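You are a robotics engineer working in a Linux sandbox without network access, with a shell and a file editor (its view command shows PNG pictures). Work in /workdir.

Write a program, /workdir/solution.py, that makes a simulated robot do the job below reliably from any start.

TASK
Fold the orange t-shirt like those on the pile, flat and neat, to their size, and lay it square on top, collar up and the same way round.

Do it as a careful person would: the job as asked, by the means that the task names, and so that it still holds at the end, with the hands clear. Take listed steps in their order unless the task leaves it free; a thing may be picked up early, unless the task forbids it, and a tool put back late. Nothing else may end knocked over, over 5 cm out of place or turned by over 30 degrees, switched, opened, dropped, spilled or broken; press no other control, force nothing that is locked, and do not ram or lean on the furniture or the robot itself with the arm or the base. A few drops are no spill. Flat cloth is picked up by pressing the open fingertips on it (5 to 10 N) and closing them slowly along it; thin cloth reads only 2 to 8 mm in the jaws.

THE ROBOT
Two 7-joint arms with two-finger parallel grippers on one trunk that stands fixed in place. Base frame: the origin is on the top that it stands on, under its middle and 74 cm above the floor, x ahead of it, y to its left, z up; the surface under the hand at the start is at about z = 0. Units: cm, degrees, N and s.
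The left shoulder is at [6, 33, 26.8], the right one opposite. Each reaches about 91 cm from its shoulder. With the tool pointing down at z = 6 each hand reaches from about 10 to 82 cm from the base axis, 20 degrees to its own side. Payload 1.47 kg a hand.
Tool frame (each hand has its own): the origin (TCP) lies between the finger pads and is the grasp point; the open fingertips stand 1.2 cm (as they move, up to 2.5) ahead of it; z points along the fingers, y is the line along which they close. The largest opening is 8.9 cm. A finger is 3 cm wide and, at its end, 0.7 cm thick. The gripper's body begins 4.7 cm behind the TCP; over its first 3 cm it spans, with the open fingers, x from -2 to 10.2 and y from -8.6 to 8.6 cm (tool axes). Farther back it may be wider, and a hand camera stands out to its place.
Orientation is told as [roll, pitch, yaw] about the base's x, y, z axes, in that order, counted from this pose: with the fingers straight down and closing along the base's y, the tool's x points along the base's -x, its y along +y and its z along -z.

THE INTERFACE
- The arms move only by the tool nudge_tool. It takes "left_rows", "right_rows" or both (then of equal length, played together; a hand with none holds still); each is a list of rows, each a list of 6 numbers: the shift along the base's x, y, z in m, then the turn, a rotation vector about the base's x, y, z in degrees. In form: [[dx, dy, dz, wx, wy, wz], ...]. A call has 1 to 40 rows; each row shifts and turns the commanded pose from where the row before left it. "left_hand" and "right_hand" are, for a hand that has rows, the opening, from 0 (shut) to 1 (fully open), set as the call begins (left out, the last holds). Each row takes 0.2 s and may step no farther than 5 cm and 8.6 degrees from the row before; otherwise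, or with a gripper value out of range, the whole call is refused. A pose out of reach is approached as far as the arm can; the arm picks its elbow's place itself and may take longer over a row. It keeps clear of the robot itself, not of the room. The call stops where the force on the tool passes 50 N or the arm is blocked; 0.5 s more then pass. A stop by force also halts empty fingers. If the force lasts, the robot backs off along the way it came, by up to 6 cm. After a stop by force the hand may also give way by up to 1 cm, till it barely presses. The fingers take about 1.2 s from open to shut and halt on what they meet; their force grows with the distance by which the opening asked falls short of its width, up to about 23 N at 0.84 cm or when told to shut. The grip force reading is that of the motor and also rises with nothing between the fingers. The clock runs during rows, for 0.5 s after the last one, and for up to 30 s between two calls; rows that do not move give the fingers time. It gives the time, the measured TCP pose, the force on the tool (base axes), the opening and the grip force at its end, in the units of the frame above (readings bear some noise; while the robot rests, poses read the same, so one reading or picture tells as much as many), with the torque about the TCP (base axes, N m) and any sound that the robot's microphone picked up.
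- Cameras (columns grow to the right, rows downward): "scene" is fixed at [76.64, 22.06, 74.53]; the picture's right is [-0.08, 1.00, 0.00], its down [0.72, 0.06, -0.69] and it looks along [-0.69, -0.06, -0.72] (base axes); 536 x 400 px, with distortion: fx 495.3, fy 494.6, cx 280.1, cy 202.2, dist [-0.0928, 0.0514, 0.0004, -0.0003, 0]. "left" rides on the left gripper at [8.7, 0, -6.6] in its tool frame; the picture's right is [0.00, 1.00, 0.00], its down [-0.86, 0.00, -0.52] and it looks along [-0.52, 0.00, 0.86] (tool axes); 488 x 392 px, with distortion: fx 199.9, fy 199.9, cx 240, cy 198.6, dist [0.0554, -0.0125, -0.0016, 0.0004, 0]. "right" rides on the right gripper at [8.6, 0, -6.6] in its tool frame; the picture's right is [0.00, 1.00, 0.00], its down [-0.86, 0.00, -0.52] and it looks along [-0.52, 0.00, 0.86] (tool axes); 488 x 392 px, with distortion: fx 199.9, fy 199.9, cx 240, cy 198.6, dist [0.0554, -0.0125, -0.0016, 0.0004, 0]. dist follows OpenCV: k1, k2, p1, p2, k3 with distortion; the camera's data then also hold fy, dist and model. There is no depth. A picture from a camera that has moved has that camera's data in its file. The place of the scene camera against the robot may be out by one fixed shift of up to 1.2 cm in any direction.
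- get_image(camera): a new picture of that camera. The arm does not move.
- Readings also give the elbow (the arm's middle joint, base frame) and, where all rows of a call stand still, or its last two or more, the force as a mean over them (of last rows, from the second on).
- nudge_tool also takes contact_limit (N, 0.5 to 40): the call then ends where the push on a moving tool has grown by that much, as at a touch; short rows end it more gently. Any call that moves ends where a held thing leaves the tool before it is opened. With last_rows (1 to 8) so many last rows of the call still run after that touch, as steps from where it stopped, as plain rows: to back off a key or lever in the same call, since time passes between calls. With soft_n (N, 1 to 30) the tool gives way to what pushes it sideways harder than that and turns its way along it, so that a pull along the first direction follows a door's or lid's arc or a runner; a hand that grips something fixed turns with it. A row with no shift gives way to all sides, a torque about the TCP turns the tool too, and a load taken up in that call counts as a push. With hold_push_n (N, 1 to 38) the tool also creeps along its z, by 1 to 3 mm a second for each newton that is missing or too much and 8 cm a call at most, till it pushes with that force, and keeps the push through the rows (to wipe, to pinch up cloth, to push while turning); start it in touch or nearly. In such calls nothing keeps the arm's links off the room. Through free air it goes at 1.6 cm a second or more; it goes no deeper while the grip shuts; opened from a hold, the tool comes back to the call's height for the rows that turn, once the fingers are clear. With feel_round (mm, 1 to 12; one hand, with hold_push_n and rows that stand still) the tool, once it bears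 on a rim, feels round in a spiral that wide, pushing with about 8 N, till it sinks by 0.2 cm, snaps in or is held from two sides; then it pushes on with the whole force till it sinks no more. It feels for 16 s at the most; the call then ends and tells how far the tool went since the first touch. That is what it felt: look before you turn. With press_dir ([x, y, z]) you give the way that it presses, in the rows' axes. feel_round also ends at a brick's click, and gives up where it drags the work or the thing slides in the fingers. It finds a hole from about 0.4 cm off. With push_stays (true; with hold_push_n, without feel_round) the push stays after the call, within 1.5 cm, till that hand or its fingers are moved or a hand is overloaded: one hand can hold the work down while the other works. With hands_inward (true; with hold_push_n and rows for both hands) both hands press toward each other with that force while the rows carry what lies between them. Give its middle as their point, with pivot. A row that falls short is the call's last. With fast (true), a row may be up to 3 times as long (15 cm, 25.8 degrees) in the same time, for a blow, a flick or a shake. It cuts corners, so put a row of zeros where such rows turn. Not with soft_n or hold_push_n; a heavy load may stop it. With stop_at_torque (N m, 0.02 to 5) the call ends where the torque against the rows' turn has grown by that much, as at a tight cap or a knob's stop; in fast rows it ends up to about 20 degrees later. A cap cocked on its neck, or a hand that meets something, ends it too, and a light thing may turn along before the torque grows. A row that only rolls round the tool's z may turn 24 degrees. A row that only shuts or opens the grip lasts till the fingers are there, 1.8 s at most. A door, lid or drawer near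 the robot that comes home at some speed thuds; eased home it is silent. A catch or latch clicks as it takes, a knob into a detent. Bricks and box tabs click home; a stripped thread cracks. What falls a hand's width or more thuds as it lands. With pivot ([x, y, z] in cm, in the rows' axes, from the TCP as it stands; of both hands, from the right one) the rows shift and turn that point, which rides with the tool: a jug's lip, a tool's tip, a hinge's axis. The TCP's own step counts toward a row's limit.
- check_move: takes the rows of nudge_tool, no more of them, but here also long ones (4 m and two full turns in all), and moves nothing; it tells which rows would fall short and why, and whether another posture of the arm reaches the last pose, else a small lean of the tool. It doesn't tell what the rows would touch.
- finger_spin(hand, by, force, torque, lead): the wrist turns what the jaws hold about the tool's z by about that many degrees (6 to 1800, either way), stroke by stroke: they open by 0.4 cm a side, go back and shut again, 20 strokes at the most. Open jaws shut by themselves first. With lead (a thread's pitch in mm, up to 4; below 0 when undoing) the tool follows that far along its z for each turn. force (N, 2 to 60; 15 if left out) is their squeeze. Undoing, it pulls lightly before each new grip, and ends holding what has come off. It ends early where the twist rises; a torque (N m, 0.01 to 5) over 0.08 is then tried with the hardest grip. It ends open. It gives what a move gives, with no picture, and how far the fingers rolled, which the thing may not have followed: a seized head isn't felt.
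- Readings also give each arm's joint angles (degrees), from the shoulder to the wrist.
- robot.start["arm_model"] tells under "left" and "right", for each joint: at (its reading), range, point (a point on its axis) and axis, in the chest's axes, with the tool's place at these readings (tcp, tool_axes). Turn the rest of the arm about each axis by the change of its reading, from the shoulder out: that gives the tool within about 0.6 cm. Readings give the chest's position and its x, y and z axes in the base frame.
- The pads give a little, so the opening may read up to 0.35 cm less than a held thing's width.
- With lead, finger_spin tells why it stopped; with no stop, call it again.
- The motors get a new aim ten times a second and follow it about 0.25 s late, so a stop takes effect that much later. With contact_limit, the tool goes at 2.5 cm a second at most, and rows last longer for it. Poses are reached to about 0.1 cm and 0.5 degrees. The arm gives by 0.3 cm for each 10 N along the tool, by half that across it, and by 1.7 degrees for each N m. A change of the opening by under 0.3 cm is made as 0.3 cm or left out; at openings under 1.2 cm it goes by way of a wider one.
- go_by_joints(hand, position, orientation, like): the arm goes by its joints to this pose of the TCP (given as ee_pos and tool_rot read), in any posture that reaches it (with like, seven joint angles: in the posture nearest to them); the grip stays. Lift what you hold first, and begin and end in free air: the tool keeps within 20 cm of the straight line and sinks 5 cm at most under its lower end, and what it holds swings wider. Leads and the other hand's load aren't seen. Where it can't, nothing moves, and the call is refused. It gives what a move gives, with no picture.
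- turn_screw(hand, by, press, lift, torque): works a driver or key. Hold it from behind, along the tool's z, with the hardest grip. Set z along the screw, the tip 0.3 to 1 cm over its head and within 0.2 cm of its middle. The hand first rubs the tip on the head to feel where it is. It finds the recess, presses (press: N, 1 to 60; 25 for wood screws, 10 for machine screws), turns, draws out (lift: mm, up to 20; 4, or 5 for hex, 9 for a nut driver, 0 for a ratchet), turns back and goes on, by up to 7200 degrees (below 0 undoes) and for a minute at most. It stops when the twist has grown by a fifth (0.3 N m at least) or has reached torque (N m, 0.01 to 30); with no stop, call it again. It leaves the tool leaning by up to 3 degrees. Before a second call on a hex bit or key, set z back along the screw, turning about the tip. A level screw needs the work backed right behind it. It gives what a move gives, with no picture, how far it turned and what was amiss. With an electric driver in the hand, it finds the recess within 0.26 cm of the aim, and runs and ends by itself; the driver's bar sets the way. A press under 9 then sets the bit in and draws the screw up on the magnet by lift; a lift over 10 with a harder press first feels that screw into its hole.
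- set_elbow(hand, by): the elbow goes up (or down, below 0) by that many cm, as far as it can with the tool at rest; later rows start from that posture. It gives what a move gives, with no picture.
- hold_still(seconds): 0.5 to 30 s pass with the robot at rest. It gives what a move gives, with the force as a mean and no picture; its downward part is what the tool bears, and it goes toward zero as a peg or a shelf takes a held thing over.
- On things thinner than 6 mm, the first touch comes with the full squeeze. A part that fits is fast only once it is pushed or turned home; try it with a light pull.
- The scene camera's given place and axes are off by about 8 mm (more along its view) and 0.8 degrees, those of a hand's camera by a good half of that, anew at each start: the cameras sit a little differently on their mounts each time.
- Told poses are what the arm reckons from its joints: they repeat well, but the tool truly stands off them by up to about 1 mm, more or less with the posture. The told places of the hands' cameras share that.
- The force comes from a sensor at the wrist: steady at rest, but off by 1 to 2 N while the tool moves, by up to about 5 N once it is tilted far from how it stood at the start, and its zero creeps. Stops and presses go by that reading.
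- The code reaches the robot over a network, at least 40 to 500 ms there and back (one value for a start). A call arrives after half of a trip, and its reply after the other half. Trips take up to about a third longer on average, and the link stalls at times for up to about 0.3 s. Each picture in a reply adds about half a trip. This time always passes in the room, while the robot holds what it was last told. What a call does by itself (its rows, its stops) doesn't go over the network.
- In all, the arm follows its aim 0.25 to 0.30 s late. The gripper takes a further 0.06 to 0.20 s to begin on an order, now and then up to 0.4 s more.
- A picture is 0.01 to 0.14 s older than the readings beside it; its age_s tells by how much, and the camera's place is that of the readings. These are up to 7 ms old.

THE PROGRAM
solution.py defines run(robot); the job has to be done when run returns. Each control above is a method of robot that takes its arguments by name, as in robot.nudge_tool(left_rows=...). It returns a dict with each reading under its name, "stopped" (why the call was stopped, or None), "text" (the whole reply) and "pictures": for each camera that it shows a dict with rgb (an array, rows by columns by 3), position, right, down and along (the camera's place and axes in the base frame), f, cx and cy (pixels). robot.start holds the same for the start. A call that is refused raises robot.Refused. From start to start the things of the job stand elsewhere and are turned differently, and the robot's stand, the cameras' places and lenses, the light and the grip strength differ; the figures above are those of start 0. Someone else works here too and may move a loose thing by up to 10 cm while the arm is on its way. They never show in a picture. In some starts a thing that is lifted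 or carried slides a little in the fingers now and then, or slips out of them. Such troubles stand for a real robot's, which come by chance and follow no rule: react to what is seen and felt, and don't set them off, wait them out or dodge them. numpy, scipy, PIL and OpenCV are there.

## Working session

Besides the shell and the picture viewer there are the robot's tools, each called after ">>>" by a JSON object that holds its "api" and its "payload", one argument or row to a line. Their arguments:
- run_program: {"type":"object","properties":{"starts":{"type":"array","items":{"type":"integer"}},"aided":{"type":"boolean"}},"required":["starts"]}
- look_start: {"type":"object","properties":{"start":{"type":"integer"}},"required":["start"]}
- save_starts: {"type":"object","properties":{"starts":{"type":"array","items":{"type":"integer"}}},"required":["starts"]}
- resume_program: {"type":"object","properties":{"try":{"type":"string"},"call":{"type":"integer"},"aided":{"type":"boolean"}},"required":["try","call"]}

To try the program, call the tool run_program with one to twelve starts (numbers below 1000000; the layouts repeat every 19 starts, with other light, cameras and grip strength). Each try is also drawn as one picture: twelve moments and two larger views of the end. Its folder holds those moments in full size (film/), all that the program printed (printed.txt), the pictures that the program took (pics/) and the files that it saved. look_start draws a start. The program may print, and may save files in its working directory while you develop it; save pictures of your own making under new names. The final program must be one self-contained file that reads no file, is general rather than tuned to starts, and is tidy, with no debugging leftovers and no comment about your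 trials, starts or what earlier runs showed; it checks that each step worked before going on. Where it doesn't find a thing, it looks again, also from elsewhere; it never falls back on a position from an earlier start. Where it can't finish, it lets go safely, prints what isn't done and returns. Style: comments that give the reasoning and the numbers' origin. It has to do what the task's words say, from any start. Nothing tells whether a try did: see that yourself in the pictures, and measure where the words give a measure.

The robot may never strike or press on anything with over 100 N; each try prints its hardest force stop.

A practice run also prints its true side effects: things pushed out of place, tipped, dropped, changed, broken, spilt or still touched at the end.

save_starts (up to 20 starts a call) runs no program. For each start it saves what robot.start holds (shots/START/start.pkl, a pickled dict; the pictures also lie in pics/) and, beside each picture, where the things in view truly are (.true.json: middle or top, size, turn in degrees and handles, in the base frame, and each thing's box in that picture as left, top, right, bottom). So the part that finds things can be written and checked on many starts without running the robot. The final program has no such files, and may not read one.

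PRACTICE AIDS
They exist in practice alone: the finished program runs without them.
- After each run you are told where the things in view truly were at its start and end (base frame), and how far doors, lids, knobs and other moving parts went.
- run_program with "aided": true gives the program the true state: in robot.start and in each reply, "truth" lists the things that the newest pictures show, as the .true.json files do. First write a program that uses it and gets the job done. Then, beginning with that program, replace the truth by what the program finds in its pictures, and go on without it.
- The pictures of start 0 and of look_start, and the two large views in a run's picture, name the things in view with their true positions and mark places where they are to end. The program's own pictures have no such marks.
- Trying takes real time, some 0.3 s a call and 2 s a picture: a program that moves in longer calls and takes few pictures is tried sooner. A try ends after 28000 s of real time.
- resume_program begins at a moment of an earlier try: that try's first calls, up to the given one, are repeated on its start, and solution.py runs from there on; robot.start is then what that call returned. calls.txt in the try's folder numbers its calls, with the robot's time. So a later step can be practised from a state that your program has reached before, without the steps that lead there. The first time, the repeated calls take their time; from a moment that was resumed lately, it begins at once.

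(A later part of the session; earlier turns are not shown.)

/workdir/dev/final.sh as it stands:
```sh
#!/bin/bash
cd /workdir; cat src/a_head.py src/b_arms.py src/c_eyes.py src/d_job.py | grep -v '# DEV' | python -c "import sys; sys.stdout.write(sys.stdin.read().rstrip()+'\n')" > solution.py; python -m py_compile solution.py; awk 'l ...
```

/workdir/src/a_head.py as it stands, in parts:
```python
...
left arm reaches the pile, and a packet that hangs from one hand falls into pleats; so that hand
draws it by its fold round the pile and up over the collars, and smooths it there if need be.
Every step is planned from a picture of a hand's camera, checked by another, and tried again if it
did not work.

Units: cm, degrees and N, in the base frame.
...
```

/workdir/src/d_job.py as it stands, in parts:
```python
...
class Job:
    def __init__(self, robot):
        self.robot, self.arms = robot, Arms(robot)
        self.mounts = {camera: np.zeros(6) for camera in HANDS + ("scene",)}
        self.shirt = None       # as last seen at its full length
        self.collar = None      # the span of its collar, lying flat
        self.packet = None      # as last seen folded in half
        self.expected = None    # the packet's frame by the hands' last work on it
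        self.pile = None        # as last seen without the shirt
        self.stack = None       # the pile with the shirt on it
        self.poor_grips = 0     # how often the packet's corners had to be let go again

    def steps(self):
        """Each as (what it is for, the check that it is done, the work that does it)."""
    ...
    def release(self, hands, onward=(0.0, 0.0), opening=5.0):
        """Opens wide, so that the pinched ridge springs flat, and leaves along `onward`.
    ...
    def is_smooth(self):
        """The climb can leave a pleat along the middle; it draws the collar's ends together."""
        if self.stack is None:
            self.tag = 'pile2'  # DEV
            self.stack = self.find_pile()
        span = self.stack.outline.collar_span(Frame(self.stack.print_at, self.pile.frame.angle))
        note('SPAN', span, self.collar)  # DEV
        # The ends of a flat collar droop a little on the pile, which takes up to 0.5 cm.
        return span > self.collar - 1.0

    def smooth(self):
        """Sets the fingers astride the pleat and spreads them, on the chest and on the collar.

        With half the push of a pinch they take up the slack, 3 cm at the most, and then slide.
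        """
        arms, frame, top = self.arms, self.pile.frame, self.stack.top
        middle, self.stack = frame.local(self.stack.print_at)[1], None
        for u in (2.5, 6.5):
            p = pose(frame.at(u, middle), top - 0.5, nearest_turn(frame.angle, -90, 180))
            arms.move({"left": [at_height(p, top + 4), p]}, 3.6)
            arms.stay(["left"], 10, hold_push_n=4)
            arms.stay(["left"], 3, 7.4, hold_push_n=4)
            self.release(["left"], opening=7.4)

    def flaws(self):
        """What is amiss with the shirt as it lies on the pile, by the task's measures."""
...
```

View /workdir/tmp/b.png

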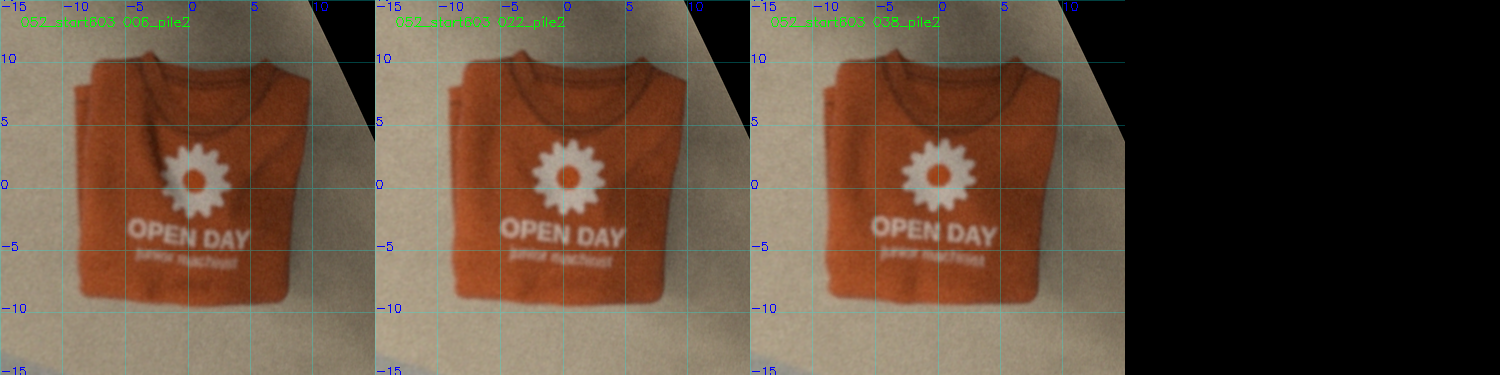

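```bash
cd /workdir; python - <<'E'
p='src/d_job.py'; s=open(p).read()
def rep(a,b):
    global s
    assert s.count(a)==1,(s.count(a),a)
    s=s.replace(a,b)
rep('''        self.poor_grips = 0     # how often the packet's corners had to be let go again
''','''        self.poor_grips = 0     # how often the packet's corners had to be let go again
        self.smoothed = False   # whether the fingers have been over the shirt on the pile
''')
rep('''        """The climb can leave a pleat along the middle; it draws the collar's ends together."""
        if self.stack is None:
''','''        """The climb can leave a pleat along the middle, which draws the collar's ends together.

        A soft wave does not show in that way, so the shirt is smoothed at least once.
        """
        if self.stack is None:
''')
rep("return span > self.collar - 1.0","return self.smoothed and span > self.collar - 1.0")
rep('''        """Sets the fingers astride the pleat and spreads them, on the chest and on the collar.
''','''        """Sets the fingers astride the middle and spreads them, on the chest and on the collar.
''')
rep('''            self.release(["left"], opening=7.4)
''','''            self.release(["left"], opening=7.4)
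        self.smoothed = True
''')
open(p,'w').write(s)
p='src/a_head.py'; s=open(p).read()
rep('''draws it by its fold round the pile and up over the collars, and smooths it there if need be.
Every step is planned from a picture of a hand's camera, checked by another, and tried again if it
did not work.
''','''draws it by its fold round the pile and up over the collars, and smooths it there. Every step is
planned from a picture of a hand's camera, checked by another, and tried again if it did not work.
''')
open(p,'w').write(s)
E
dev/final.sh; diff final_051.py solution.py
```

```text
1052 solution.py
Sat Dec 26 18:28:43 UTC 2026
6,8c6,7
< draws it by its fold round the pile and up over the collars, and smooths it there if need be.
< Every step is planned from a picture of a hand's camera, checked by another, and tried again if it
< did not work.
---
> draws it by its fold round the pile and up over the collars, and smooths it there. Every step is
> planned from a picture of a hand's camera, checked by another, and tried again if it did not work.
560a560
>         self.smoothed = False   # whether the fingers have been over the shirt on the pile
998c998,1001
<         """The climb can leave a pleat along the middle; it draws the collar's ends together."""
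---
>         """The climb can leave a pleat along the middle, which draws the collar's ends together.
> 
>         A soft wave does not show in that way, so the shirt is smoothed at least once.
>         """
1003c1006
<         return span > self.collar - 1.0
---
>         return self.smoothed and span > self.collar - 1.0
1006c1009
<         """Sets the fingers astride the pleat and spreads them, on the chest and on the collar.
---
>         """Sets the fingers astride the middle and spreads them, on the chest and on the collar.
1017a1021
>         self.smoothed = True
```

>>> {"api": "run_program", "payload": {
  "starts": [591912,320453,224425,150020,378178,806882,397320,376067,569288,967061,388687,583692]
}}

```text
start 591912: the program ran to its end; ended at 305 s after 154 calls; force stops 0; side effects: none; picture: runs/053_start591912/film.png
truly, at the start (base frame, cm): orange t-shirt middle [33.1, 20.1, 0.2], its own corners (two of the hem, then the upper outer ends) [[58.2, 16.2, 0.2], [36.9, -5.1, 0.3], [9.7, 11.0, 0.3], [42.3, 43.5, 0.3]], the middle of its top edge [20.4, 32.8, 0.2], 100% lying open; folded orange t-shirt middle [61.8, 43.8, 5.1], turned 17.0 degrees; folded orange t-shirt middle [62.2, 44.2, 3.0], turned 18.0 degrees; folded orange t-shirt middle [61.9, 43.3, 1.0], turned 16.0 degrees
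truly, at the end (base frame, cm): orange t-shirt middle [62.0, 43.1, 7.2], its own corners (two of the hem, then the upper outer ends) [[55.6, 50.9, 6.8], [63.7, 52.9, 6.8], [57.4, 43.6, 7.0], [64.4, 45.3, 7.8]], the middle of its top edge [59.5, 52.9, 6.3], 29% lying open; folded orange t-shirt middle [61.8, 43.8, 5.1], turned 17.0 degrees; folded orange t-shirt middle [62.2, 44.2, 3.0], turned 18.0 degrees; folded orange t-shirt middle [61.9, 43.3, 1.0], turned 16.0 degrees
The shirt lies folded on the pile.

start 320453: the program ran to its end; ended at 281 s after 153 calls; force stops 0; side effects: none; picture: runs/053_start320453/film.png
truly, at the start (base frame, cm): orange t-shirt middle [30.6, 14.5, 0.2], its own corners (two of the hem, then the upper outer ends) [[55.9, 11.7, 0.2], [35.5, -10.5, 0.3], [7.6, 4.4, 0.3], [38.7, 38.3, 0.3]], the middle of its top edge [17.4, 26.7, 0.2], 100% lying open; folded orange t-shirt middle [64.7, 46.8, 5.1], turned 38.0 degrees; folded orange t-shirt middle [64.6, 47.4, 3.0], turned 39.0 degrees; folded orange t-shirt middle [64.5, 46.5, 1.0], turned 36.0 degrees; hard hat middle [46.6, 87.7, 7.0], turned 125.0 degrees
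truly, at the end (base frame, cm): orange t-shirt middle [65.2, 46.5, 7.2], its own corners (two of the hem, then the upper outer ends) [[56.3, 51.5, 6.9], [63.3, 56.3, 6.8], [61.1, 45.6, 7.0], [67.6, 51.2, 7.8]], the middle of its top edge [59.0, 54.3, 6.5], 28% lying open; folded orange t-shirt middle [64.7, 46.8, 5.1], turned 38.0 degrees; folded orange t-shirt middle [64.6, 47.4, 3.0], turned 39.0 degrees; folded orange t-shirt middle [64.5, 46.5, 1.0], turned 36.0 degrees
The shirt lies folded on the pile.

start 224425: the program ran to its end; ended at 295 s after 152 calls; force stops 0; side effects: none; picture: runs/053_start224425/film.png
truly, at the start (base frame, cm): orange t-shirt middle [34.7, 16.0, 0.2], its own corners (two of the hem, then the upper outer ends) [[59.4, 10.1, 0.2], [36.4, -9.4, 0.3], [10.6, 8.9, 0.3], [45.7, 38.6, 0.3]], the middle of its top edge [23.1, 29.8, 0.2], 100% lying open; folded orange t-shirt middle [63.7, 44.5, 5.1], turned 62.0 degrees; folded orange t-shirt middle [63.1, 44.6, 3.0], turned 63.0 degrees; folded orange t-shirt middle [63.4, 43.9, 1.0], turned 60.0 degrees; hard hat middle [46.6, 87.7, 7.0], turned 125.0 degrees
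truly, at the end (base frame, cm): orange t-shirt middle [64.5, 44.4, 7.2], its own corners (two of the hem, then the upper outer ends) [[54.5, 44.5, 7.0], [58.7, 52.7, 6.9], [60.0, 42.4, 6.9], [63.8, 48.7, 7.5]], the middle of its top edge [55.8, 48.9, 6.5], 29% lying open; folded orange t-shirt middle [63.7, 44.5, 5.1], turned 62.0 degrees; folded orange t-shirt middle [63.1, 44.6, 3.0], turned 63.0 degrees; folded orange t-shirt middle [63.4, 43.9, 1.0], turned 60.0 degrees
The shirt lies folded on the pile.

start 150020: the program ran to its end; ended at 290 s after 153 calls; force stops 0; side effects: none; picture: runs/053_start150020/film.png
truly, at the start (base frame, cm): orange t-shirt middle [29.2, 11.5, 0.2], its own corners (two of the hem, then the upper outer ends) [[54.5, 9.1, 0.2], [34.5, -13.4, 0.3], [6.4, 1.0, 0.3], [36.9, 35.4, 0.3]], the middle of its top edge [15.7, 23.4, 0.2], 100% lying open; folded orange t-shirt middle [62.2, 41.4, 5.1], turned 77.0 degrees; folded orange t-shirt middle [62.1, 41.8, 3.0], turned 78.0 degrees; folded orange t-shirt middle [62.5, 41.0, 1.0], turned 75.0 degrees
truly, at the end (base frame, cm): orange t-shirt middle [63.0, 40.9, 7.2], its own corners (two of the hem, then the upper outer ends) [[53.2, 38.1, 6.8], [54.7, 47.9, 6.8], [59.3, 37.3, 7.1], [61.0, 44.7, 7.2]], the middle of its top edge [53.4, 42.7, 6.4], 28% lying open; folded orange t-shirt middle [62.2, 41.4, 5.1], turned 77.0 degrees; folded orange t-shirt middle [62.1, 41.8, 3.0], turned 78.0 degrees; folded orange t-shirt middle [62.5, 41.0, 1.0], turned 75.0 degrees
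The shirt lies folded on the pile.

start 378178: the program ran to its end; ended at 337 s after 152 calls; force stops 0; side effects: none; picture: runs/053_start378178/film.png
truly, at the start (base frame, cm): orange t-shirt middle [30.4, 15.2, 0.2], its own corners (two of the hem, then the upper outer ends) [[55.8, 13.8, 0.2], [36.6, -9.4, 0.3], [7.9, 3.9, 0.3], [37.2, 39.4, 0.3]], the middle of its top edge [16.5, 26.7, 0.2], 100% lying open; folded orange t-shirt middle [63.5, 45.1, 5.1], turned 43.0 degrees; folded orange t-shirt middle [63.2, 45.7, 3.0], turned 44.0 degrees; folded orange t-shirt middle [63.2, 44.8, 1.0], turned 42.0 degrees
truly, at the end (base frame, cm): orange t-shirt middle [64.3, 44.4, 7.2], its own corners (two of the hem, then the upper outer ends) [[54.8, 48.9, 7.0], [60.4, 54.1, 6.9], [59.2, 42.8, 7.0], [66.9, 49.1, 7.6]], the middle of its top edge [58.5, 52.2, 6.9], 28% lying open; folded orange t-shirt middle [63.5, 45.1, 5.1], turned 43.0 degrees; folded orange t-shirt middle [63.2, 45.7, 3.0], turned 44.0 degrees; folded orange t-shirt middle [63.2, 44.8, 1.0], turned 42.0 degrees
The shirt lies folded on the pile.

start 806882: the program ran to its end; ended at 285 s after 153 calls; force stops 0; side effects: none; picture: runs/053_start806882/film.png
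truly, at the start (base frame, cm): orange t-shirt middle [32.3, 13.0, 0.2], its own corners (two of the hem, then the upper outer ends) [[57.6, 10.1, 0.2], [37.1, -11.9, 0.3], [9.2, 3.1, 0.3], [40.6, 36.8, 0.3]], the middle of its top edge [19.1, 25.3, 0.2], 100% lying open; folded orange t-shirt middle [64.7, 41.3, 5.1], turned 57.0 degrees; folded orange t-shirt middle [64.1, 41.5, 3.0], turned 58.0 degrees; folded orange t-shirt middle [64.3, 40.7, 1.0], turned 56.0 degrees
truly, at the end (base frame, cm): orange t-shirt middle [65.8, 40.8, 7.3], its own corners (two of the hem, then the upper outer ends) [[57.7, 41.8, 6.8], [60.6, 46.7, 6.8], [61.0, 39.3, 7.1], [65.8, 46.2, 7.4]], the middle of its top edge [57.4, 48.0, 6.2], 30% lying open; folded orange t-shirt middle [64.7, 41.3, 5.1], turned 57.0 degrees; folded orange t-shirt middle [64.1, 41.5, 3.0], turned 58.0 degrees; folded orange t-shirt middle [64.3, 40.7, 1.0], turned 56.0 degrees
The shirt lies folded on the pile.

start 397320: the program ran to its end; ended at 289 s after 153 calls; force stops 0; side effects: none; picture: runs/053_start397320/film.png
truly, at the start (base frame, cm): orange t-shirt middle [30.8, 15.2, 0.2], its own corners (two of the hem, then the upper outer ends) [[56.1, 12.8, 0.2], [36.1, -9.6, 0.3], [7.9, 4.8, 0.3], [38.6, 39.2, 0.3]], the middle of its top edge [17.4, 27.2, 0.2], 100% lying open; folded orange t-shirt middle [64.2, 40.9, 5.1], turned 18.0 degrees; folded orange t-shirt middle [64.6, 41.2, 3.0], turned 19.0 degrees; folded orange t-shirt middle [64.3, 40.5, 1.0], turned 16.0 degrees; hard hat middle [46.6, 87.7, 7.0], turned 125.0 degrees
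truly, at the end (base frame, cm): orange t-shirt middle [64.3, 40.5, 7.2], its own corners (two of the hem, then the upper outer ends) [[58.0, 47.5, 7.0], [65.0, 50.3, 6.9], [59.7, 41.4, 7.0], [67.3, 44.0, 7.5]], the middle of its top edge [62.0, 50.2, 6.3], 28% lying open; folded orange t-shirt middle [64.3, 40.8, 5.1], turned 18.0 degrees; folded orange t-shirt middle [64.6, 41.2, 3.0], turned 19.0 degrees; folded orange t-shirt middle [64.3, 40.5, 1.0], turned 16.0 degrees
The shirt lies folded on the pile.

start 376067: the program ran to its end; ended at 329 s after 153 calls; force stops 0; side effects: none; picture: runs/053_start376067/film.png
truly, at the start (base frame, cm): orange t-shirt middle [30.0, 15.9, 0.2], its own corners (two of the hem, then the upper outer ends) [[55.3, 13.5, 0.2], [35.2, -8.9, 0.3], [7.1, 5.6, 0.3], [37.8, 39.8, 0.3]], the middle of its top edge [16.6, 28.0, 0.2], 100% lying open; folded orange t-shirt middle [65.9, 45.1, 5.1], turned 34.0 degrees; folded orange t-shirt middle [65.8, 45.6, 3.0], turned 35.0 degrees; folded orange t-shirt middle [65.8, 44.7, 1.0], turned 33.0 degrees
truly, at the end (base frame, cm): orange t-shirt middle [65.9, 44.8, 7.2], its own corners (two of the hem, then the upper outer ends) [[57.3, 49.5, 6.9], [64.8, 55.3, 6.7], [60.6, 44.7, 7.1], [68.2, 49.4, 7.4]], the middle of its top edge [60.6, 53.2, 6.2], 28% lying open; folded orange t-shirt middle [65.9, 45.1, 5.1], turned 34.0 degrees; folded orange t-shirt middle [65.8, 45.6, 3.0], turned 35.0 degrees; folded orange t-shirt middle [65.8, 44.7, 1.0], turned 33.0 degrees
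The shirt lies folded on the pile.

start 569288: the program ran to its end; ended at 286 s after 153 calls; force stops 0; side effects: none; picture: runs/053_start569288/film.png
truly, at the start (base frame, cm): orange t-shirt middle [33.6, 15.4, 0.2], its own corners (two of the hem, then the upper outer ends) [[58.9, 13.8, 0.2], [39.6, -9.3, 0.3], [11.0, 4.3, 0.3], [40.7, 39.6, 0.3]], the middle of its top edge [19.8, 27.0, 0.2], 100% lying open; folded orange t-shirt middle [63.7, 42.6, 5.1], turned 26.0 degrees; folded orange t-shirt middle [63.8, 43.0, 3.0], turned 27.0 degrees; folded orange t-shirt middle [63.6, 42.2, 1.0], turned 25.0 degrees; hard hat middle [46.6, 87.7, 7.0], turned 125.0 degrees
truly, at the end (base frame, cm): orange t-shirt middle [63.8, 41.7, 7.2], its own corners (two of the hem, then the upper outer ends) [[56.4, 47.6, 7.0], [64.2, 52.5, 6.6], [58.6, 42.2, 7.1], [66.1, 46.3, 7.5]], the middle of its top edge [59.2, 50.4, 6.3], 29% lying open; folded orange t-shirt middle [63.7, 42.6, 5.1], turned 26.0 degrees; folded orange t-shirt middle [63.8, 43.0, 3.0], turned 27.0 degrees; folded orange t-shirt middle [63.6, 42.2, 1.0], turned 25.0 degrees
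The shirt lies folded on the pile.

start 967061: the program ran to its end; ended at 306 s after 153 calls; force stops 0; side effects: none; picture: runs/053_start967061/film.png
truly, at the start (base frame, cm): orange t-shirt middle [30.6, 14.5, 0.2], its own corners (two of the hem, then the upper outer ends) [[55.9, 11.7, 0.2], [35.5, -10.5, 0.3], [7.6, 4.4, 0.3], [38.7, 38.3, 0.3]], the middle of its top edge [17.4, 26.7, 0.2], 100% lying open; folded orange t-shirt middle [64.7, 46.8, 5.1], turned 38.0 degrees; folded orange t-shirt middle [64.6, 47.4, 3.0], turned 39.0 degrees; folded orange t-shirt middle [64.5, 46.5, 1.0], turned 36.0 degrees
truly, at the end (base frame, cm): orange t-shirt middle [65.1, 45.8, 7.2], its own corners (two of the hem, then the upper outer ends) [[56.8, 49.0, 6.9], [63.7, 54.8, 6.6], [59.6, 45.6, 7.1], [66.8, 50.8, 7.5]], the middle of its top edge [58.4, 54.7, 6.1], 30% lying open; folded orange t-shirt middle [64.7, 46.8, 5.1], turned 38.0 degrees; folded orange t-shirt middle [64.6, 47.4, 3.0], turned 39.0 degrees; folded orange t-shirt middle [64.5, 46.5, 1.0], turned 36.0 degrees
The shirt lies folded on the pile.

start 388687: the program ran to its end; ended at 255 s after 153 calls; force stops 0; side effects: none; picture: runs/053_start388687/film.png
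truly, at the start (base frame, cm): orange t-shirt middle [30.1, 12.8, 0.2], its own corners (two of the hem, then the upper outer ends) [[54.5, 5.7, 0.2], [30.6, -12.6, 0.3], [5.7, 6.9, 0.3], [42.3, 34.8, 0.3]], the middle of its top edge [19.2, 27.1, 0.2], 100% lying open; folded orange t-shirt middle [59.7, 40.6, 5.1], turned 19.0 degrees; folded orange t-shirt middle [60.1, 41.0, 3.0], turned 20.0 degrees; folded orange t-shirt middle [59.8, 40.2, 1.0], turned 17.0 degrees; hard hat middle [43.1, 84.1, 7.0], turned 125.0 degrees
truly, at the end (base frame, cm): orange t-shirt middle [60.0, 39.7, 7.2], its own corners (two of the hem, then the upper outer ends) [[53.5, 47.3, 6.9], [60.8, 49.7, 6.9], [55.5, 40.2, 7.1], [63.7, 43.2, 7.4]], the middle of its top edge [56.5, 49.2, 6.4], 28% lying open; folded orange t-shirt middle [59.7, 40.6, 5.1], turned 19.0 degrees; folded orange t-shirt middle [60.1, 41.0, 3.0], turned 20.0 degrees; folded orange t-shirt middle [59.8, 40.2, 1.0], turned 17.0 degrees
The shirt lies folded on the pile.

start 583692: the program ran to its end; ended at 292 s after 154 calls; force stops 0; side effects: none; picture: runs/053_start583692/film.png
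truly, at the start (base frame, cm): orange t-shirt middle [33.0, 12.6, 0.2], its own corners (two of the hem, then the upper outer ends) [[58.2, 8.6, 0.2], [36.7, -12.5, 0.3], [9.5, 3.7, 0.3], [42.3, 36.0, 0.3]], the middle of its top edge [20.4, 25.5, 0.2], 100% lying open; folded orange t-shirt middle [65.0, 47.5, 5.1], turned 55.0 degrees; folded orange t-shirt middle [64.4, 47.7, 3.0], turned 57.0 degrees; folded orange t-shirt middle [64.5, 46.9, 1.0], turned 54.0 degrees
truly, at the end (base frame, cm): orange t-shirt middle [65.6, 47.1, 7.2], its own corners (two of the hem, then the upper outer ends) [[53.9, 48.4, 6.9], [60.9, 57.9, 7.2], [60.2, 45.8, 7.0], [66.6, 51.4, 7.3]], the middle of its top edge [58.1, 52.5, 6.9], 28% lying open; folded orange t-shirt middle [65.0, 47.5, 5.1], turned 55.0 degrees; folded orange t-shirt middle [64.4, 47.7, 3.0], turned 57.0 degrees; folded orange t-shirt middle [64.5, 46.9, 1.0], turned 54.0 degrees
The shirt lies folded on the pile.
```

```bash
cd /workdir; cp solution.py final_053.py; python dev/fin.py tmp/b.png 053
```

```text
 150020 u -10.1 10.5 v -10.0 8.6 turn 4 print [ 0.5 -0.3] height 2.3 collar 9.8 fill 0.88 left pics 23
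 224425 u -10.2 10.6 v -9.5 9.7 turn -1 print [0.5 0.2] height 2.4 collar 9.9 fill 0.87 left pics 23
 320453 u -10.0 10.7 v -8.8 9.3 turn -1 print [ 0.7 -0.2] height 2.3 collar 9.9 fill 0.89 left pics 23
 376067 u -9.7 10.8 v -9.3 8.6 turn -0 print [ 0.8 -0.2] height 2.5 collar 9.0 fill 0.90 left pics 23
 378178 u -10.1 10.1 v -8.5 9.0 turn -4 print [-0.1 -0.1] height 2.5 collar 9.4 fill 0.90 left pics 23
 388687 u -10.2 9.8 v -8.6 8.5 turn -1 print [ 0.3 -0.6] height 2.6 collar 9.6 fill 0.91 left pics 23
 397320 u -9.6 11.0 v -9.0 8.7 turn -1 print [1.1 0. ] height 2.4 collar 8.9 fill 0.90 left pics 23
 569288 u -10.2 10.2 v -9.8 9.0 turn 1 print [ 0.7 -0.9] height 2.7 collar 9.6 fill 0.88 left pics 23
 583692 u -9.8 9.6 v -9.1 9.7 turn -0 print [-0.1 -0. ] height 2.5 collar 9.5 fill 0.87 left pics 23
 591912 u -10.0 10.5 v -8.9 8.7 turn -3 print [ 0.7 -0.5] height 2.9 collar 9.4 fill 0.90 left pics 23
 806882 u -10.4 10.6 v -8.9 9.6 turn -4 print [1.5 0.5] height 2.9 collar 9.3 fill 0.89 left pics 23
 967061 u -10.6 10.9 v -9.6 8.7 turn -1 print [ 1.4 -0.5] height 2.4 collar 9.6 fill 0.90 left pics 23
```

View /workdir/tmp/b.png

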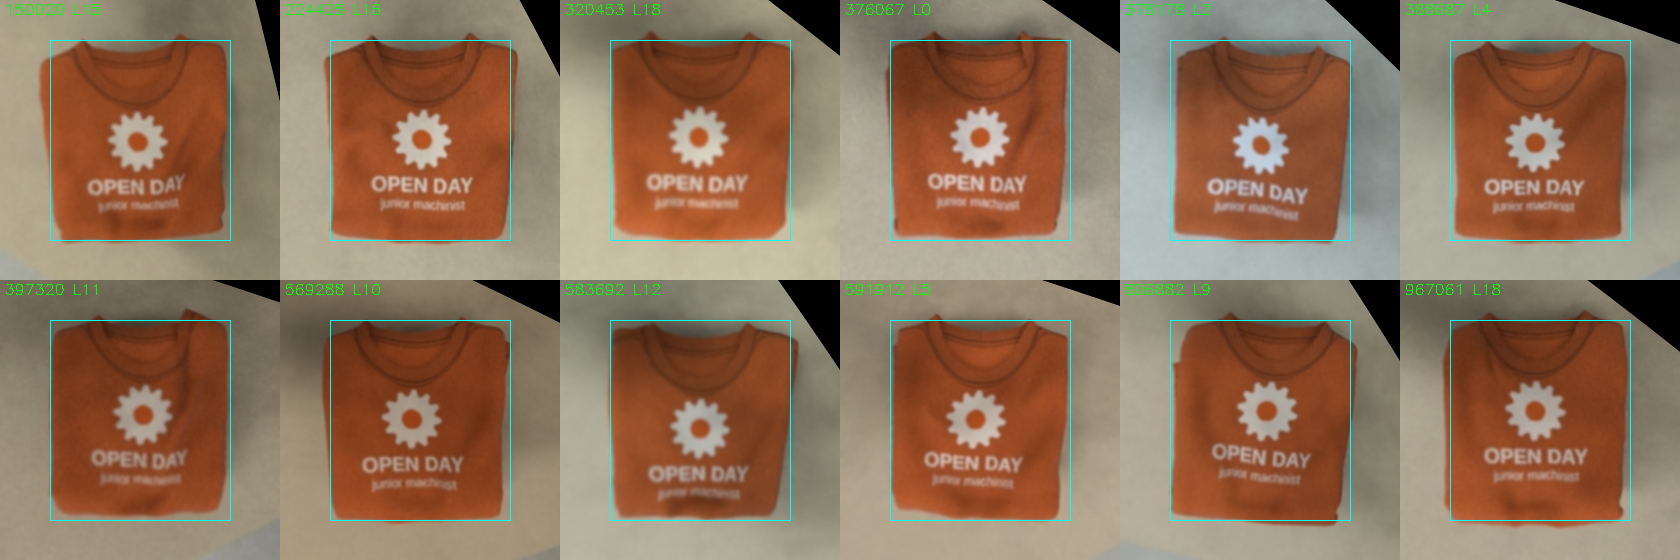

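```bash
cd /workdir; python - <<'E'
import cv2,glob,numpy as np
rows=[]
for d in ('376067','397320','967061'):
    fs=sorted(glob.glob(f'/workdir/runs/053_start{d}/pics/*_left.png')); r=[]
    for i in (-5,-4,-2,-1):
        im=cv2.imread(fs[i]); x=230 if i%3==1 else 110
        im=cv2.resize(im[10:250,x:x+240],None,fx=1.4,fy=1.4,interpolation=cv2.INTER_CUBIC); cv2.putText(im,d+(' before' if i<-3 else ' after'),(3,14),0,0.5,(0,255,0),1); r.append(im)
    rows.append(np.hstack(r))
cv2.imwrite('/workdir/tmp/c.png',np.vstack(rows))
E
```

```text
(no output)
```

View /workdir/tmp/c.png

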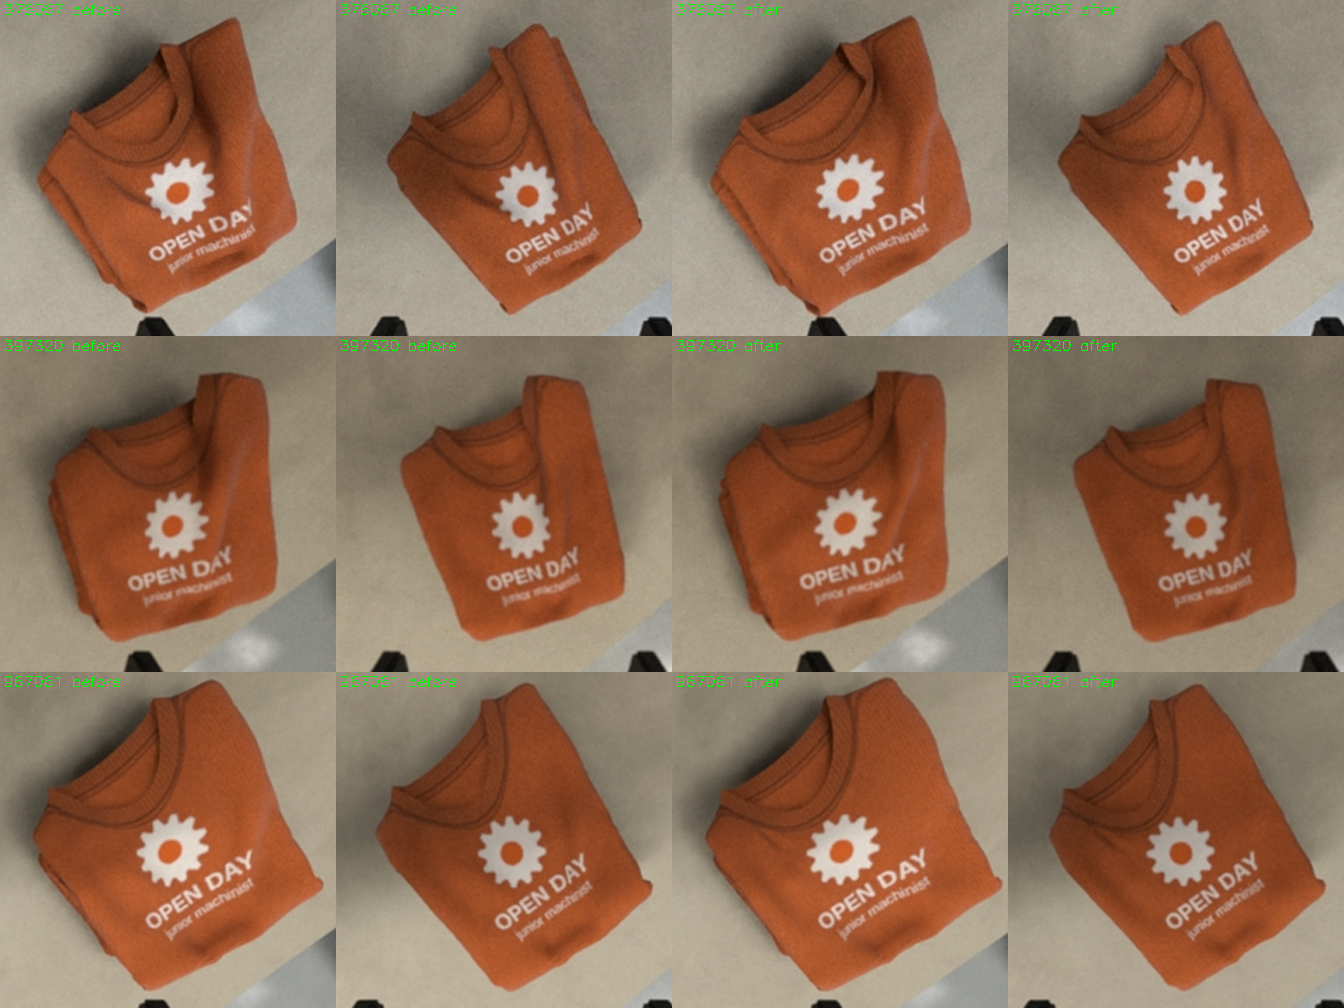

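>>> {"api": "run_program", "payload": {
  "starts": [435280,598544,441422,631035,541446,668941,945375,150588,555713,436105,354916,238143]
}}

```text
start 435280: the program ran to its end; ended at 273 s after 152 calls; force stops 0; side effects: none; picture: runs/054_start435280/film.png
truly, at the start (base frame, cm): orange t-shirt middle [32.3, 13.1, 0.2], its own corners (two of the hem, then the upper outer ends) [[57.6, 10.2, 0.2], [37.1, -11.9, 0.3], [9.2, 3.1, 0.3], [40.6, 36.8, 0.3]], the middle of its top edge [19.1, 25.3, 0.2], 100% lying open; folded orange t-shirt middle [64.7, 41.3, 5.1], turned 57.0 degrees; folded orange t-shirt middle [64.1, 41.5, 3.0], turned 58.0 degrees; folded orange t-shirt middle [64.3, 40.7, 1.0], turned 56.0 degrees
truly, at the end (base frame, cm): orange t-shirt middle [65.6, 40.8, 7.2], its own corners (two of the hem, then the upper outer ends) [[55.5, 43.0, 6.9], [60.3, 50.3, 6.9], [61.6, 38.3, 7.0], [66.3, 45.7, 7.4]], the middle of its top edge [57.2, 46.0, 6.7], 28% lying open; folded orange t-shirt middle [64.7, 41.3, 5.1], turned 57.0 degrees; folded orange t-shirt middle [64.1, 41.5, 3.0], turned 58.0 degrees; folded orange t-shirt middle [64.3, 40.7, 1.0], turned 56.0 degrees
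The shirt lies folded on the pile.

start 598544: the program ran to its end; ended at 271 s after 153 calls; force stops 0; side effects: none; picture: runs/054_start598544/film.png
truly, at the start (base frame, cm): orange t-shirt middle [28.9, 14.2, 0.2], its own corners (two of the hem, then the upper outer ends) [[54.3, 12.2, 0.2], [34.5, -10.6, 0.3], [6.2, 3.4, 0.3], [36.3, 38.2, 0.3]], the middle of its top edge [15.3, 26.0, 0.2], 100% lying open; folded orange t-shirt middle [63.3, 38.9, 5.1], turned 14.0 degrees; folded orange t-shirt middle [63.7, 39.1, 3.0], turned 15.0 degrees; folded orange t-shirt middle [63.2, 38.2, 1.0], turned 13.0 degrees
truly, at the end (base frame, cm): orange t-shirt middle [63.1, 38.0, 7.2], its own corners (two of the hem, then the upper outer ends) [[56.3, 46.2, 6.9], [65.6, 48.1, 7.0], [60.1, 38.1, 7.0], [66.6, 41.5, 7.3]], the middle of its top edge [59.8, 47.2, 6.7], 29% lying open; folded orange t-shirt middle [63.3, 38.9, 5.1], turned 14.0 degrees; folded orange t-shirt middle [63.7, 39.1, 3.0], turned 15.0 degrees; folded orange t-shirt middle [63.2, 38.2, 1.0], turned 13.0 degrees
The shirt lies folded on the pile.

start 441422: the program ran to its end; ended at 275 s after 152 calls; force stops 0; side effects: none; picture: runs/054_start441422/film.png
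truly, at the start (base frame, cm): orange t-shirt middle [31.1, 13.8, 0.2], its own corners (two of the hem, then the upper outer ends) [[56.3, 10.4, 0.2], [35.3, -11.2, 0.3], [7.8, 4.4, 0.3], [39.9, 37.4, 0.3]], the middle of its top edge [18.2, 26.4, 0.2], 100% lying open; folded orange t-shirt middle [64.6, 44.4, 5.1], turned 56.0 degrees; folded orange t-shirt middle [64.0, 44.6, 3.0], turned 57.0 degrees; folded orange t-shirt middle [64.2, 43.9, 1.0], turned 54.0 degrees
truly, at the end (base frame, cm): orange t-shirt middle [65.3, 44.2, 7.2], its own corners (two of the hem, then the upper outer ends) [[55.8, 46.5, 6.8], [60.3, 52.4, 6.9], [60.7, 42.0, 7.0], [66.4, 49.4, 7.5]], the middle of its top edge [57.1, 50.3, 6.3], 28% lying open; folded orange t-shirt middle [64.7, 44.4, 5.1], turned 56.0 degrees; folded orange t-shirt middle [64.0, 44.6, 3.0], turned 57.0 degrees; folded orange t-shirt middle [64.2, 43.9, 1.0], turned 54.0 degrees
The shirt lies folded on the pile.

start 631035: the program ran to its end; ended at 299 s after 152 calls; force stops 0; side effects: none; picture: runs/054_start631035/film.png
truly, at the start (base frame, cm): orange t-shirt middle [31.2, 16.9, 0.2], its own corners (two of the hem, then the upper outer ends) [[56.6, 17.8, 0.2], [39.6, -7.1, 0.3], [9.9, 3.6, 0.3], [35.9, 41.6, 0.3]], the middle of its top edge [16.3, 27.1, 0.2], 100% lying open; folded orange t-shirt middle [63.0, 44.6, 5.1], turned 65.0 degrees; folded orange t-shirt middle [62.4, 44.7, 3.0], turned 66.0 degrees; folded orange t-shirt middle [62.7, 44.0, 1.0], turned 64.0 degrees; hard hat middle [46.6, 87.7, 7.0], turned 125.0 degrees
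truly, at the end (base frame, cm): orange t-shirt middle [64.0, 44.0, 7.2], its own corners (two of the hem, then the upper outer ends) [[54.7, 43.7, 6.9], [57.8, 52.0, 6.7], [61.0, 40.9, 7.0], [63.0, 49.3, 7.5]], the middle of its top edge [54.6, 48.9, 6.3], 29% lying open; folded orange t-shirt middle [63.0, 44.6, 5.1], turned 65.0 degrees; folded orange t-shirt middle [62.4, 44.7, 3.0], turned 66.0 degrees; folded orange t-shirt middle [62.7, 44.0, 1.0], turned 64.0 degrees
The shirt lies folded on the pile.

start 541446: the program ran to its end; ended at 294 s after 153 calls; force stops 0; side effects: none; picture: runs/054_start541446/film.png
truly, at the start (base frame, cm): orange t-shirt middle [33.3, 15.7, 0.2], its own corners (two of the hem, then the upper outer ends) [[58.6, 13.3, 0.2], [38.5, -9.1, 0.3], [10.4, 5.4, 0.3], [41.1, 39.6, 0.3]], the middle of its top edge [19.9, 27.8, 0.2], 100% lying open; folded orange t-shirt middle [68.1, 40.9, 5.1], turned 26.0 degrees; folded orange t-shirt middle [68.3, 41.4, 3.0], turned 27.0 degrees; folded orange t-shirt middle [68.1, 40.6, 1.0], turned 25.0 degrees; hard hat middle [46.6, 87.7, 7.0], turned 125.0 degrees
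truly, at the end (base frame, cm): orange t-shirt middle [68.0, 39.8, 7.2], its own corners (two of the hem, then the upper outer ends) [[59.5, 46.4, 6.9], [67.9, 50.6, 6.9], [64.4, 39.6, 7.3], [71.5, 43.1, 7.6]], the middle of its top edge [63.5, 48.5, 6.7], 28% lying open; folded orange t-shirt middle [68.1, 40.9, 5.1], turned 26.0 degrees; folded orange t-shirt middle [68.3, 41.4, 3.0], turned 27.0 degrees; folded orange t-shirt middle [68.1, 40.6, 1.0], turned 25.0 degrees
The shirt lies folded on the pile.

start 668941: the program ran to its end; ended at 272 s after 153 calls; force stops 0; side effects: none; picture: runs/054_start668941/film.png
truly, at the start (base frame, cm): orange t-shirt middle [34.3, 15.1, 0.2], its own corners (two of the hem, then the upper outer ends) [[59.2, 10.4, 0.2], [37.2, -10.1, 0.3], [10.5, 6.8, 0.3], [44.2, 38.2, 0.3]], the middle of its top edge [22.0, 28.3, 0.2], 100% lying open; folded orange t-shirt middle [65.7, 46.2, 5.1], turned 35.0 degrees; folded orange t-shirt middle [65.5, 46.8, 3.0], turned 37.0 degrees; folded orange t-shirt middle [65.5, 45.9, 1.0], turned 34.0 degrees
truly, at the end (base frame, cm): orange t-shirt middle [65.8, 44.6, 7.3], its own corners (two of the hem, then the upper outer ends) [[56.2, 47.3, 6.8], [63.6, 54.8, 6.8], [61.6, 43.9, 6.9], [67.7, 48.9, 7.5]], the middle of its top edge [60.4, 53.4, 6.4], 29% lying open; folded orange t-shirt middle [65.7, 46.2, 5.1], turned 35.0 degrees; folded orange t-shirt middle [65.6, 46.8, 3.0], turned 37.0 degrees; folded orange t-shirt middle [65.5, 45.9, 1.0], turned 34.0 degrees
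The shirt lies folded on the pile.

start 945375: the program ran to its end; ended at 334 s after 153 calls; force stops 0; side effects: none; picture: runs/054_start945375/film.png
truly, at the start (base frame, cm): orange t-shirt middle [30.8, 15.2, 0.2], its own corners (two of the hem, then the upper outer ends) [[56.1, 12.8, 0.2], [36.1, -9.6, 0.3], [7.9, 4.8, 0.3], [38.6, 39.1, 0.3]], the middle of its top edge [17.4, 27.2, 0.2], 100% lying open; folded orange t-shirt middle [64.3, 40.9, 5.1], turned 18.0 degrees; folded orange t-shirt middle [64.6, 41.2, 3.0], turned 19.0 degrees; folded orange t-shirt middle [64.3, 40.4, 1.0], turned 16.0 degrees; hard hat middle [46.7, 87.7, 7.0], turned 125.0 degrees
truly, at the end (base frame, cm): orange t-shirt middle [64.3, 40.3, 7.2], its own corners (two of the hem, then the upper outer ends) [[58.0, 46.6, 7.0], [65.4, 49.6, 6.7], [59.0, 41.7, 7.1], [66.8, 44.1, 7.4]], the middle of its top edge [60.7, 50.4, 6.0], 29% lying open; folded orange t-shirt middle [64.3, 40.9, 5.1], turned 18.0 degrees; folded orange t-shirt middle [64.6, 41.2, 3.0], turned 19.0 degrees; folded orange t-shirt middle [64.3, 40.4, 1.0], turned 16.0 degrees
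The shirt lies folded on the pile.

start 150588: the program ran to its end; ended at 260 s after 152 calls; force stops 0; side effects: none; picture: runs/054_start150588/film.png
truly, at the start (base frame, cm): orange t-shirt middle [28.4, 13.5, 0.2], its own corners (two of the hem, then the upper outer ends) [[53.6, 10.2, 0.2], [32.7, -11.5, 0.3], [5.2, 4.0, 0.3], [37.2, 37.1, 0.3]], the middle of its top edge [15.5, 26.1, 0.2], 100% lying open; folded orange t-shirt middle [59.8, 35.0, 5.1], turned 77.0 degrees; folded orange t-shirt middle [59.7, 35.5, 3.0], turned 78.0 degrees; folded orange t-shirt middle [60.1, 34.7, 1.0], turned 75.0 degrees
truly, at the end (base frame, cm): orange t-shirt middle [60.8, 34.5, 7.2], its own corners (two of the hem, then the upper outer ends) [[48.9, 31.2, 6.5], [51.8, 40.9, 7.2], [60.1, 31.6, 6.6], [60.8, 39.5, 7.4]], the middle of its top edge [51.9, 35.4, 6.7], 29% lying open; folded orange t-shirt middle [59.8, 35.0, 5.1], turned 77.0 degrees; folded orange t-shirt middle [59.7, 35.5, 3.0], turned 78.0 degrees; folded orange t-shirt middle [60.1, 34.7, 1.0], turned 75.0 degrees
The shirt lies folded on the pile.

start 555713: the program ran to its end; ended at 304 s after 153 calls; force stops 0; side effects: none; picture: runs/054_start555713/film.png
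truly, at the start (base frame, cm): orange t-shirt middle [30.2, 14.2, 0.2], its own corners (two of the hem, then the upper outer ends) [[55.7, 13.8, 0.2], [37.4, -10.2, 0.3], [8.2, 2.1, 0.3], [36.2, 38.7, 0.3]], the middle of its top edge [15.9, 25.2, 0.2], 100% lying open; folded orange t-shirt middle [66.7, 46.0, 5.1], turned 20.0 degrees; folded orange t-shirt middle [67.0, 46.4, 3.0], turned 21.0 degrees; folded orange t-shirt middle [66.7, 45.6, 1.0], turned 18.0 degrees
truly, at the end (base frame, cm): orange t-shirt middle [66.8, 45.3, 7.2], its own corners (two of the hem, then the upper outer ends) [[58.4, 52.0, 6.9], [67.1, 55.4, 6.9], [61.9, 46.7, 7.0], [70.2, 49.2, 7.4]], the middle of its top edge [62.9, 54.6, 6.6], 28% lying open; folded orange t-shirt middle [66.7, 46.0, 5.1], turned 20.0 degrees; folded orange t-shirt middle [67.0, 46.4, 3.0], turned 21.0 degrees; folded orange t-shirt middle [66.7, 45.6, 1.0], turned 18.0 degrees
The shirt lies folded on the pile.

start 436105: the program ran to its end; ended at 293 s after 152 calls; force stops 0; side effects: none; picture: runs/054_start436105/film.png
truly, at the start (base frame, cm): orange t-shirt middle [30.7, 16.1, 0.2], its own corners (two of the hem, then the upper outer ends) [[56.1, 15.1, 0.2], [37.3, -8.4, 0.3], [8.5, 4.5, 0.3], [37.2, 40.4, 0.3]], the middle of its top edge [16.7, 27.4, 0.2], 100% lying open; folded orange t-shirt middle [60.5, 44.2, 5.1], turned 53.0 degrees; folded orange t-shirt middle [60.0, 44.5, 3.0], turned 54.0 degrees; folded orange t-shirt middle [60.1, 43.7, 1.0], turned 52.0 degrees
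truly, at the end (base frame, cm): orange t-shirt middle [61.8, 43.5, 7.4], its own corners (two of the hem, then the upper outer ends) [[53.1, 46.1, 6.9], [57.7, 52.3, 6.7], [56.8, 41.4, 7.1], [62.6, 48.0, 8.2]], the middle of its top edge [53.1, 49.7, 6.3], 28% lying open; folded orange t-shirt middle [60.6, 44.2, 5.1], turned 53.0 degrees; folded orange t-shirt middle [60.0, 44.5, 3.0], turned 54.0 degrees; folded orange t-shirt middle [60.1, 43.7, 1.0], turned 52.0 degrees
The shirt lies folded on the pile.

start 354916: the program ran to its end; ended at 108 s after 59 calls; force stops 0; side effects: none; picture: runs/054_start354916/film.png
truly, at the start (base frame, cm): orange t-shirt middle [29.2, 11.5, 0.2], its own corners (two of the hem, then the upper outer ends) [[54.5, 9.1, 0.2], [34.5, -13.4, 0.3], [6.4, 1.0, 0.3], [36.9, 35.4, 0.3]], the middle of its top edge [15.7, 23.4, 0.2], 100% lying open; folded orange t-shirt middle [62.2, 41.4, 5.1], turned 77.0 degrees; folded orange t-shirt middle [62.1, 41.8, 3.0], turned 78.0 degrees; folded orange t-shirt middle [62.5, 41.0, 1.0], turned 75.0 degrees; hard hat middle [43.1, 84.1, 7.0], turned 125.0 degrees
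truly, at the end (base frame, cm): orange t-shirt middle [29.2, 11.5, 0.2], its own corners (two of the hem, then the upper outer ends) [[54.5, 9.1, 0.2], [34.5, -13.4, 0.3], [6.4, 1.0, 0.3], [36.9, 35.4, 0.3]], the middle of its top edge [15.7, 23.4, 0.2], 100% lying open; folded orange t-shirt middle [62.2, 41.4, 5.1], turned 77.0 degrees; folded orange t-shirt middle [62.1, 41.8, 3.0], turned 78.0 degrees; folded orange t-shirt middle [62.5, 41.0, 1.0], turned 75.0 degrees; hard hat middle [43.1, 84.1, 7.0], turned 125.0 degrees
Trouble: a move was stopped (stopped in row 3 (left hand): the arm was blocked (forearm on something outside); the commanded pose is now the measured one).
Trouble: a move was stopped (stopped in row 3 (left hand): the arm was blocked (forearm on something outside); the commanded pose is now the measured one).
Trouble: a move was stopped (stopped in row 3 (left hand): the arm was blocked (forearm on something outside); the commanded pose is now the measured one).
Trouble: a move was stopped (stopped in row 3 (left hand): the arm was blocked (forearm on something outside); the commanded pose is now the measured one).
Not done: the shirt is not folded on one side, folded on the other, folded in half, turned collar up, laid on the pile, smooth.

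start 238143: the program ran to its end; ended at 304 s after 169 calls; force stops 0; side effects: none; picture: runs/054_start238143/film.png
truly, at the start (base frame, cm): orange t-shirt middle [34.7, 16.0, 0.2], its own corners (two of the hem, then the upper outer ends) [[59.4, 10.1, 0.2], [36.4, -9.4, 0.3], [10.6, 8.9, 0.3], [45.8, 38.6, 0.3]], the middle of its top edge [23.1, 29.7, 0.2], 100% lying open; folded orange t-shirt middle [63.7, 44.5, 5.1], turned 62.0 degrees; folded orange t-shirt middle [63.1, 44.6, 3.0], turned 63.0 degrees; folded orange t-shirt middle [63.4, 43.9, 1.0], turned 60.0 degrees
truly, at the end (base frame, cm): orange t-shirt middle [63.8, 44.4, 7.2], its own corners (two of the hem, then the upper outer ends) [[54.5, 44.8, 6.9], [59.1, 53.8, 6.6], [59.8, 41.5, 7.0], [63.1, 50.0, 7.4]], the middle of its top edge [54.5, 49.5, 5.9], 30% lying open; folded orange t-shirt middle [63.8, 44.5, 5.1], turned 62.0 degrees; folded orange t-shirt middle [63.1, 44.6, 3.0], turned 63.0 degrees; folded orange t-shirt middle [63.4, 43.9, 1.0], turned 60.0 degrees
Trouble: a pinch did not take all plies of the fold.
The shirt lies folded on the pile.
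```

```bash
cd /workdir; python dev/fin.py tmp/b.png 054
```

```text
 150588 u -9.8 9.4 v -9.2 8.3 turn -1 print [-0.3 -0.7] height 2.6 collar 8.9 fill 0.91 left pics 23
 238143 u -9.9 11.4 v -9.1 9.1 turn -0 print [ 1.6 -0.4] height 2.1 collar 9.5 fill 0.88 left pics 24
 354916 u -9.3 9.3 v -8.4 8.4 turn 0 print [0. 0.] height 0.0 collar 8.3 fill 0.90 left pics 7
 435280 u -10.1 10.2 v -8.9 9.3 turn -1 print [ 0.2 -0.6] height 2.3 collar 9.8 fill 0.89 left pics 23
 436105 u -10.0 9.9 v -8.6 8.7 turn -0 print [ 0.8 -0. ] height 2.8 collar 9.6 fill 0.90 left pics 23
 441422 u -9.8 10.6 v -8.5 9.1 turn -2 print [1. 0.] height 2.5 collar 9.7 fill 0.91 left pics 23
 541446 u -10.0 10.1 v -9.5 8.0 turn 0 print [ 0.5 -1.1] height 2.8 collar 9.7 fill 0.90 left pics 23
 555713 u -10.0 10.8 v -9.7 8.7 turn 2 print [ 0.5 -0.5] height 2.5 collar 9.3 fill 0.87 left pics 23
 598544 u -10.1 10.3 v -9.9 8.6 turn 1 print [ 0.5 -1.1] height 2.4 collar 9.5 fill 0.89 left pics 23
 631035 u -10.5 10.5 v -9.1 8.6 turn -1 print [ 0.7 -0.2] height 2.4 collar 9.7 fill 0.90 left pics 23
 668941 u -10.8 9.9 v -10.4 8.7 turn -0 print [ 0.6 -0.3] height 2.2 collar 9.4 fill 0.88 left pics 23
 945375 u -10.0 10.7 v -9.4 8.6 turn 1 print [ 1.4 -0.3] height 2.8 collar 9.4 fill 0.89 left pics 23
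```

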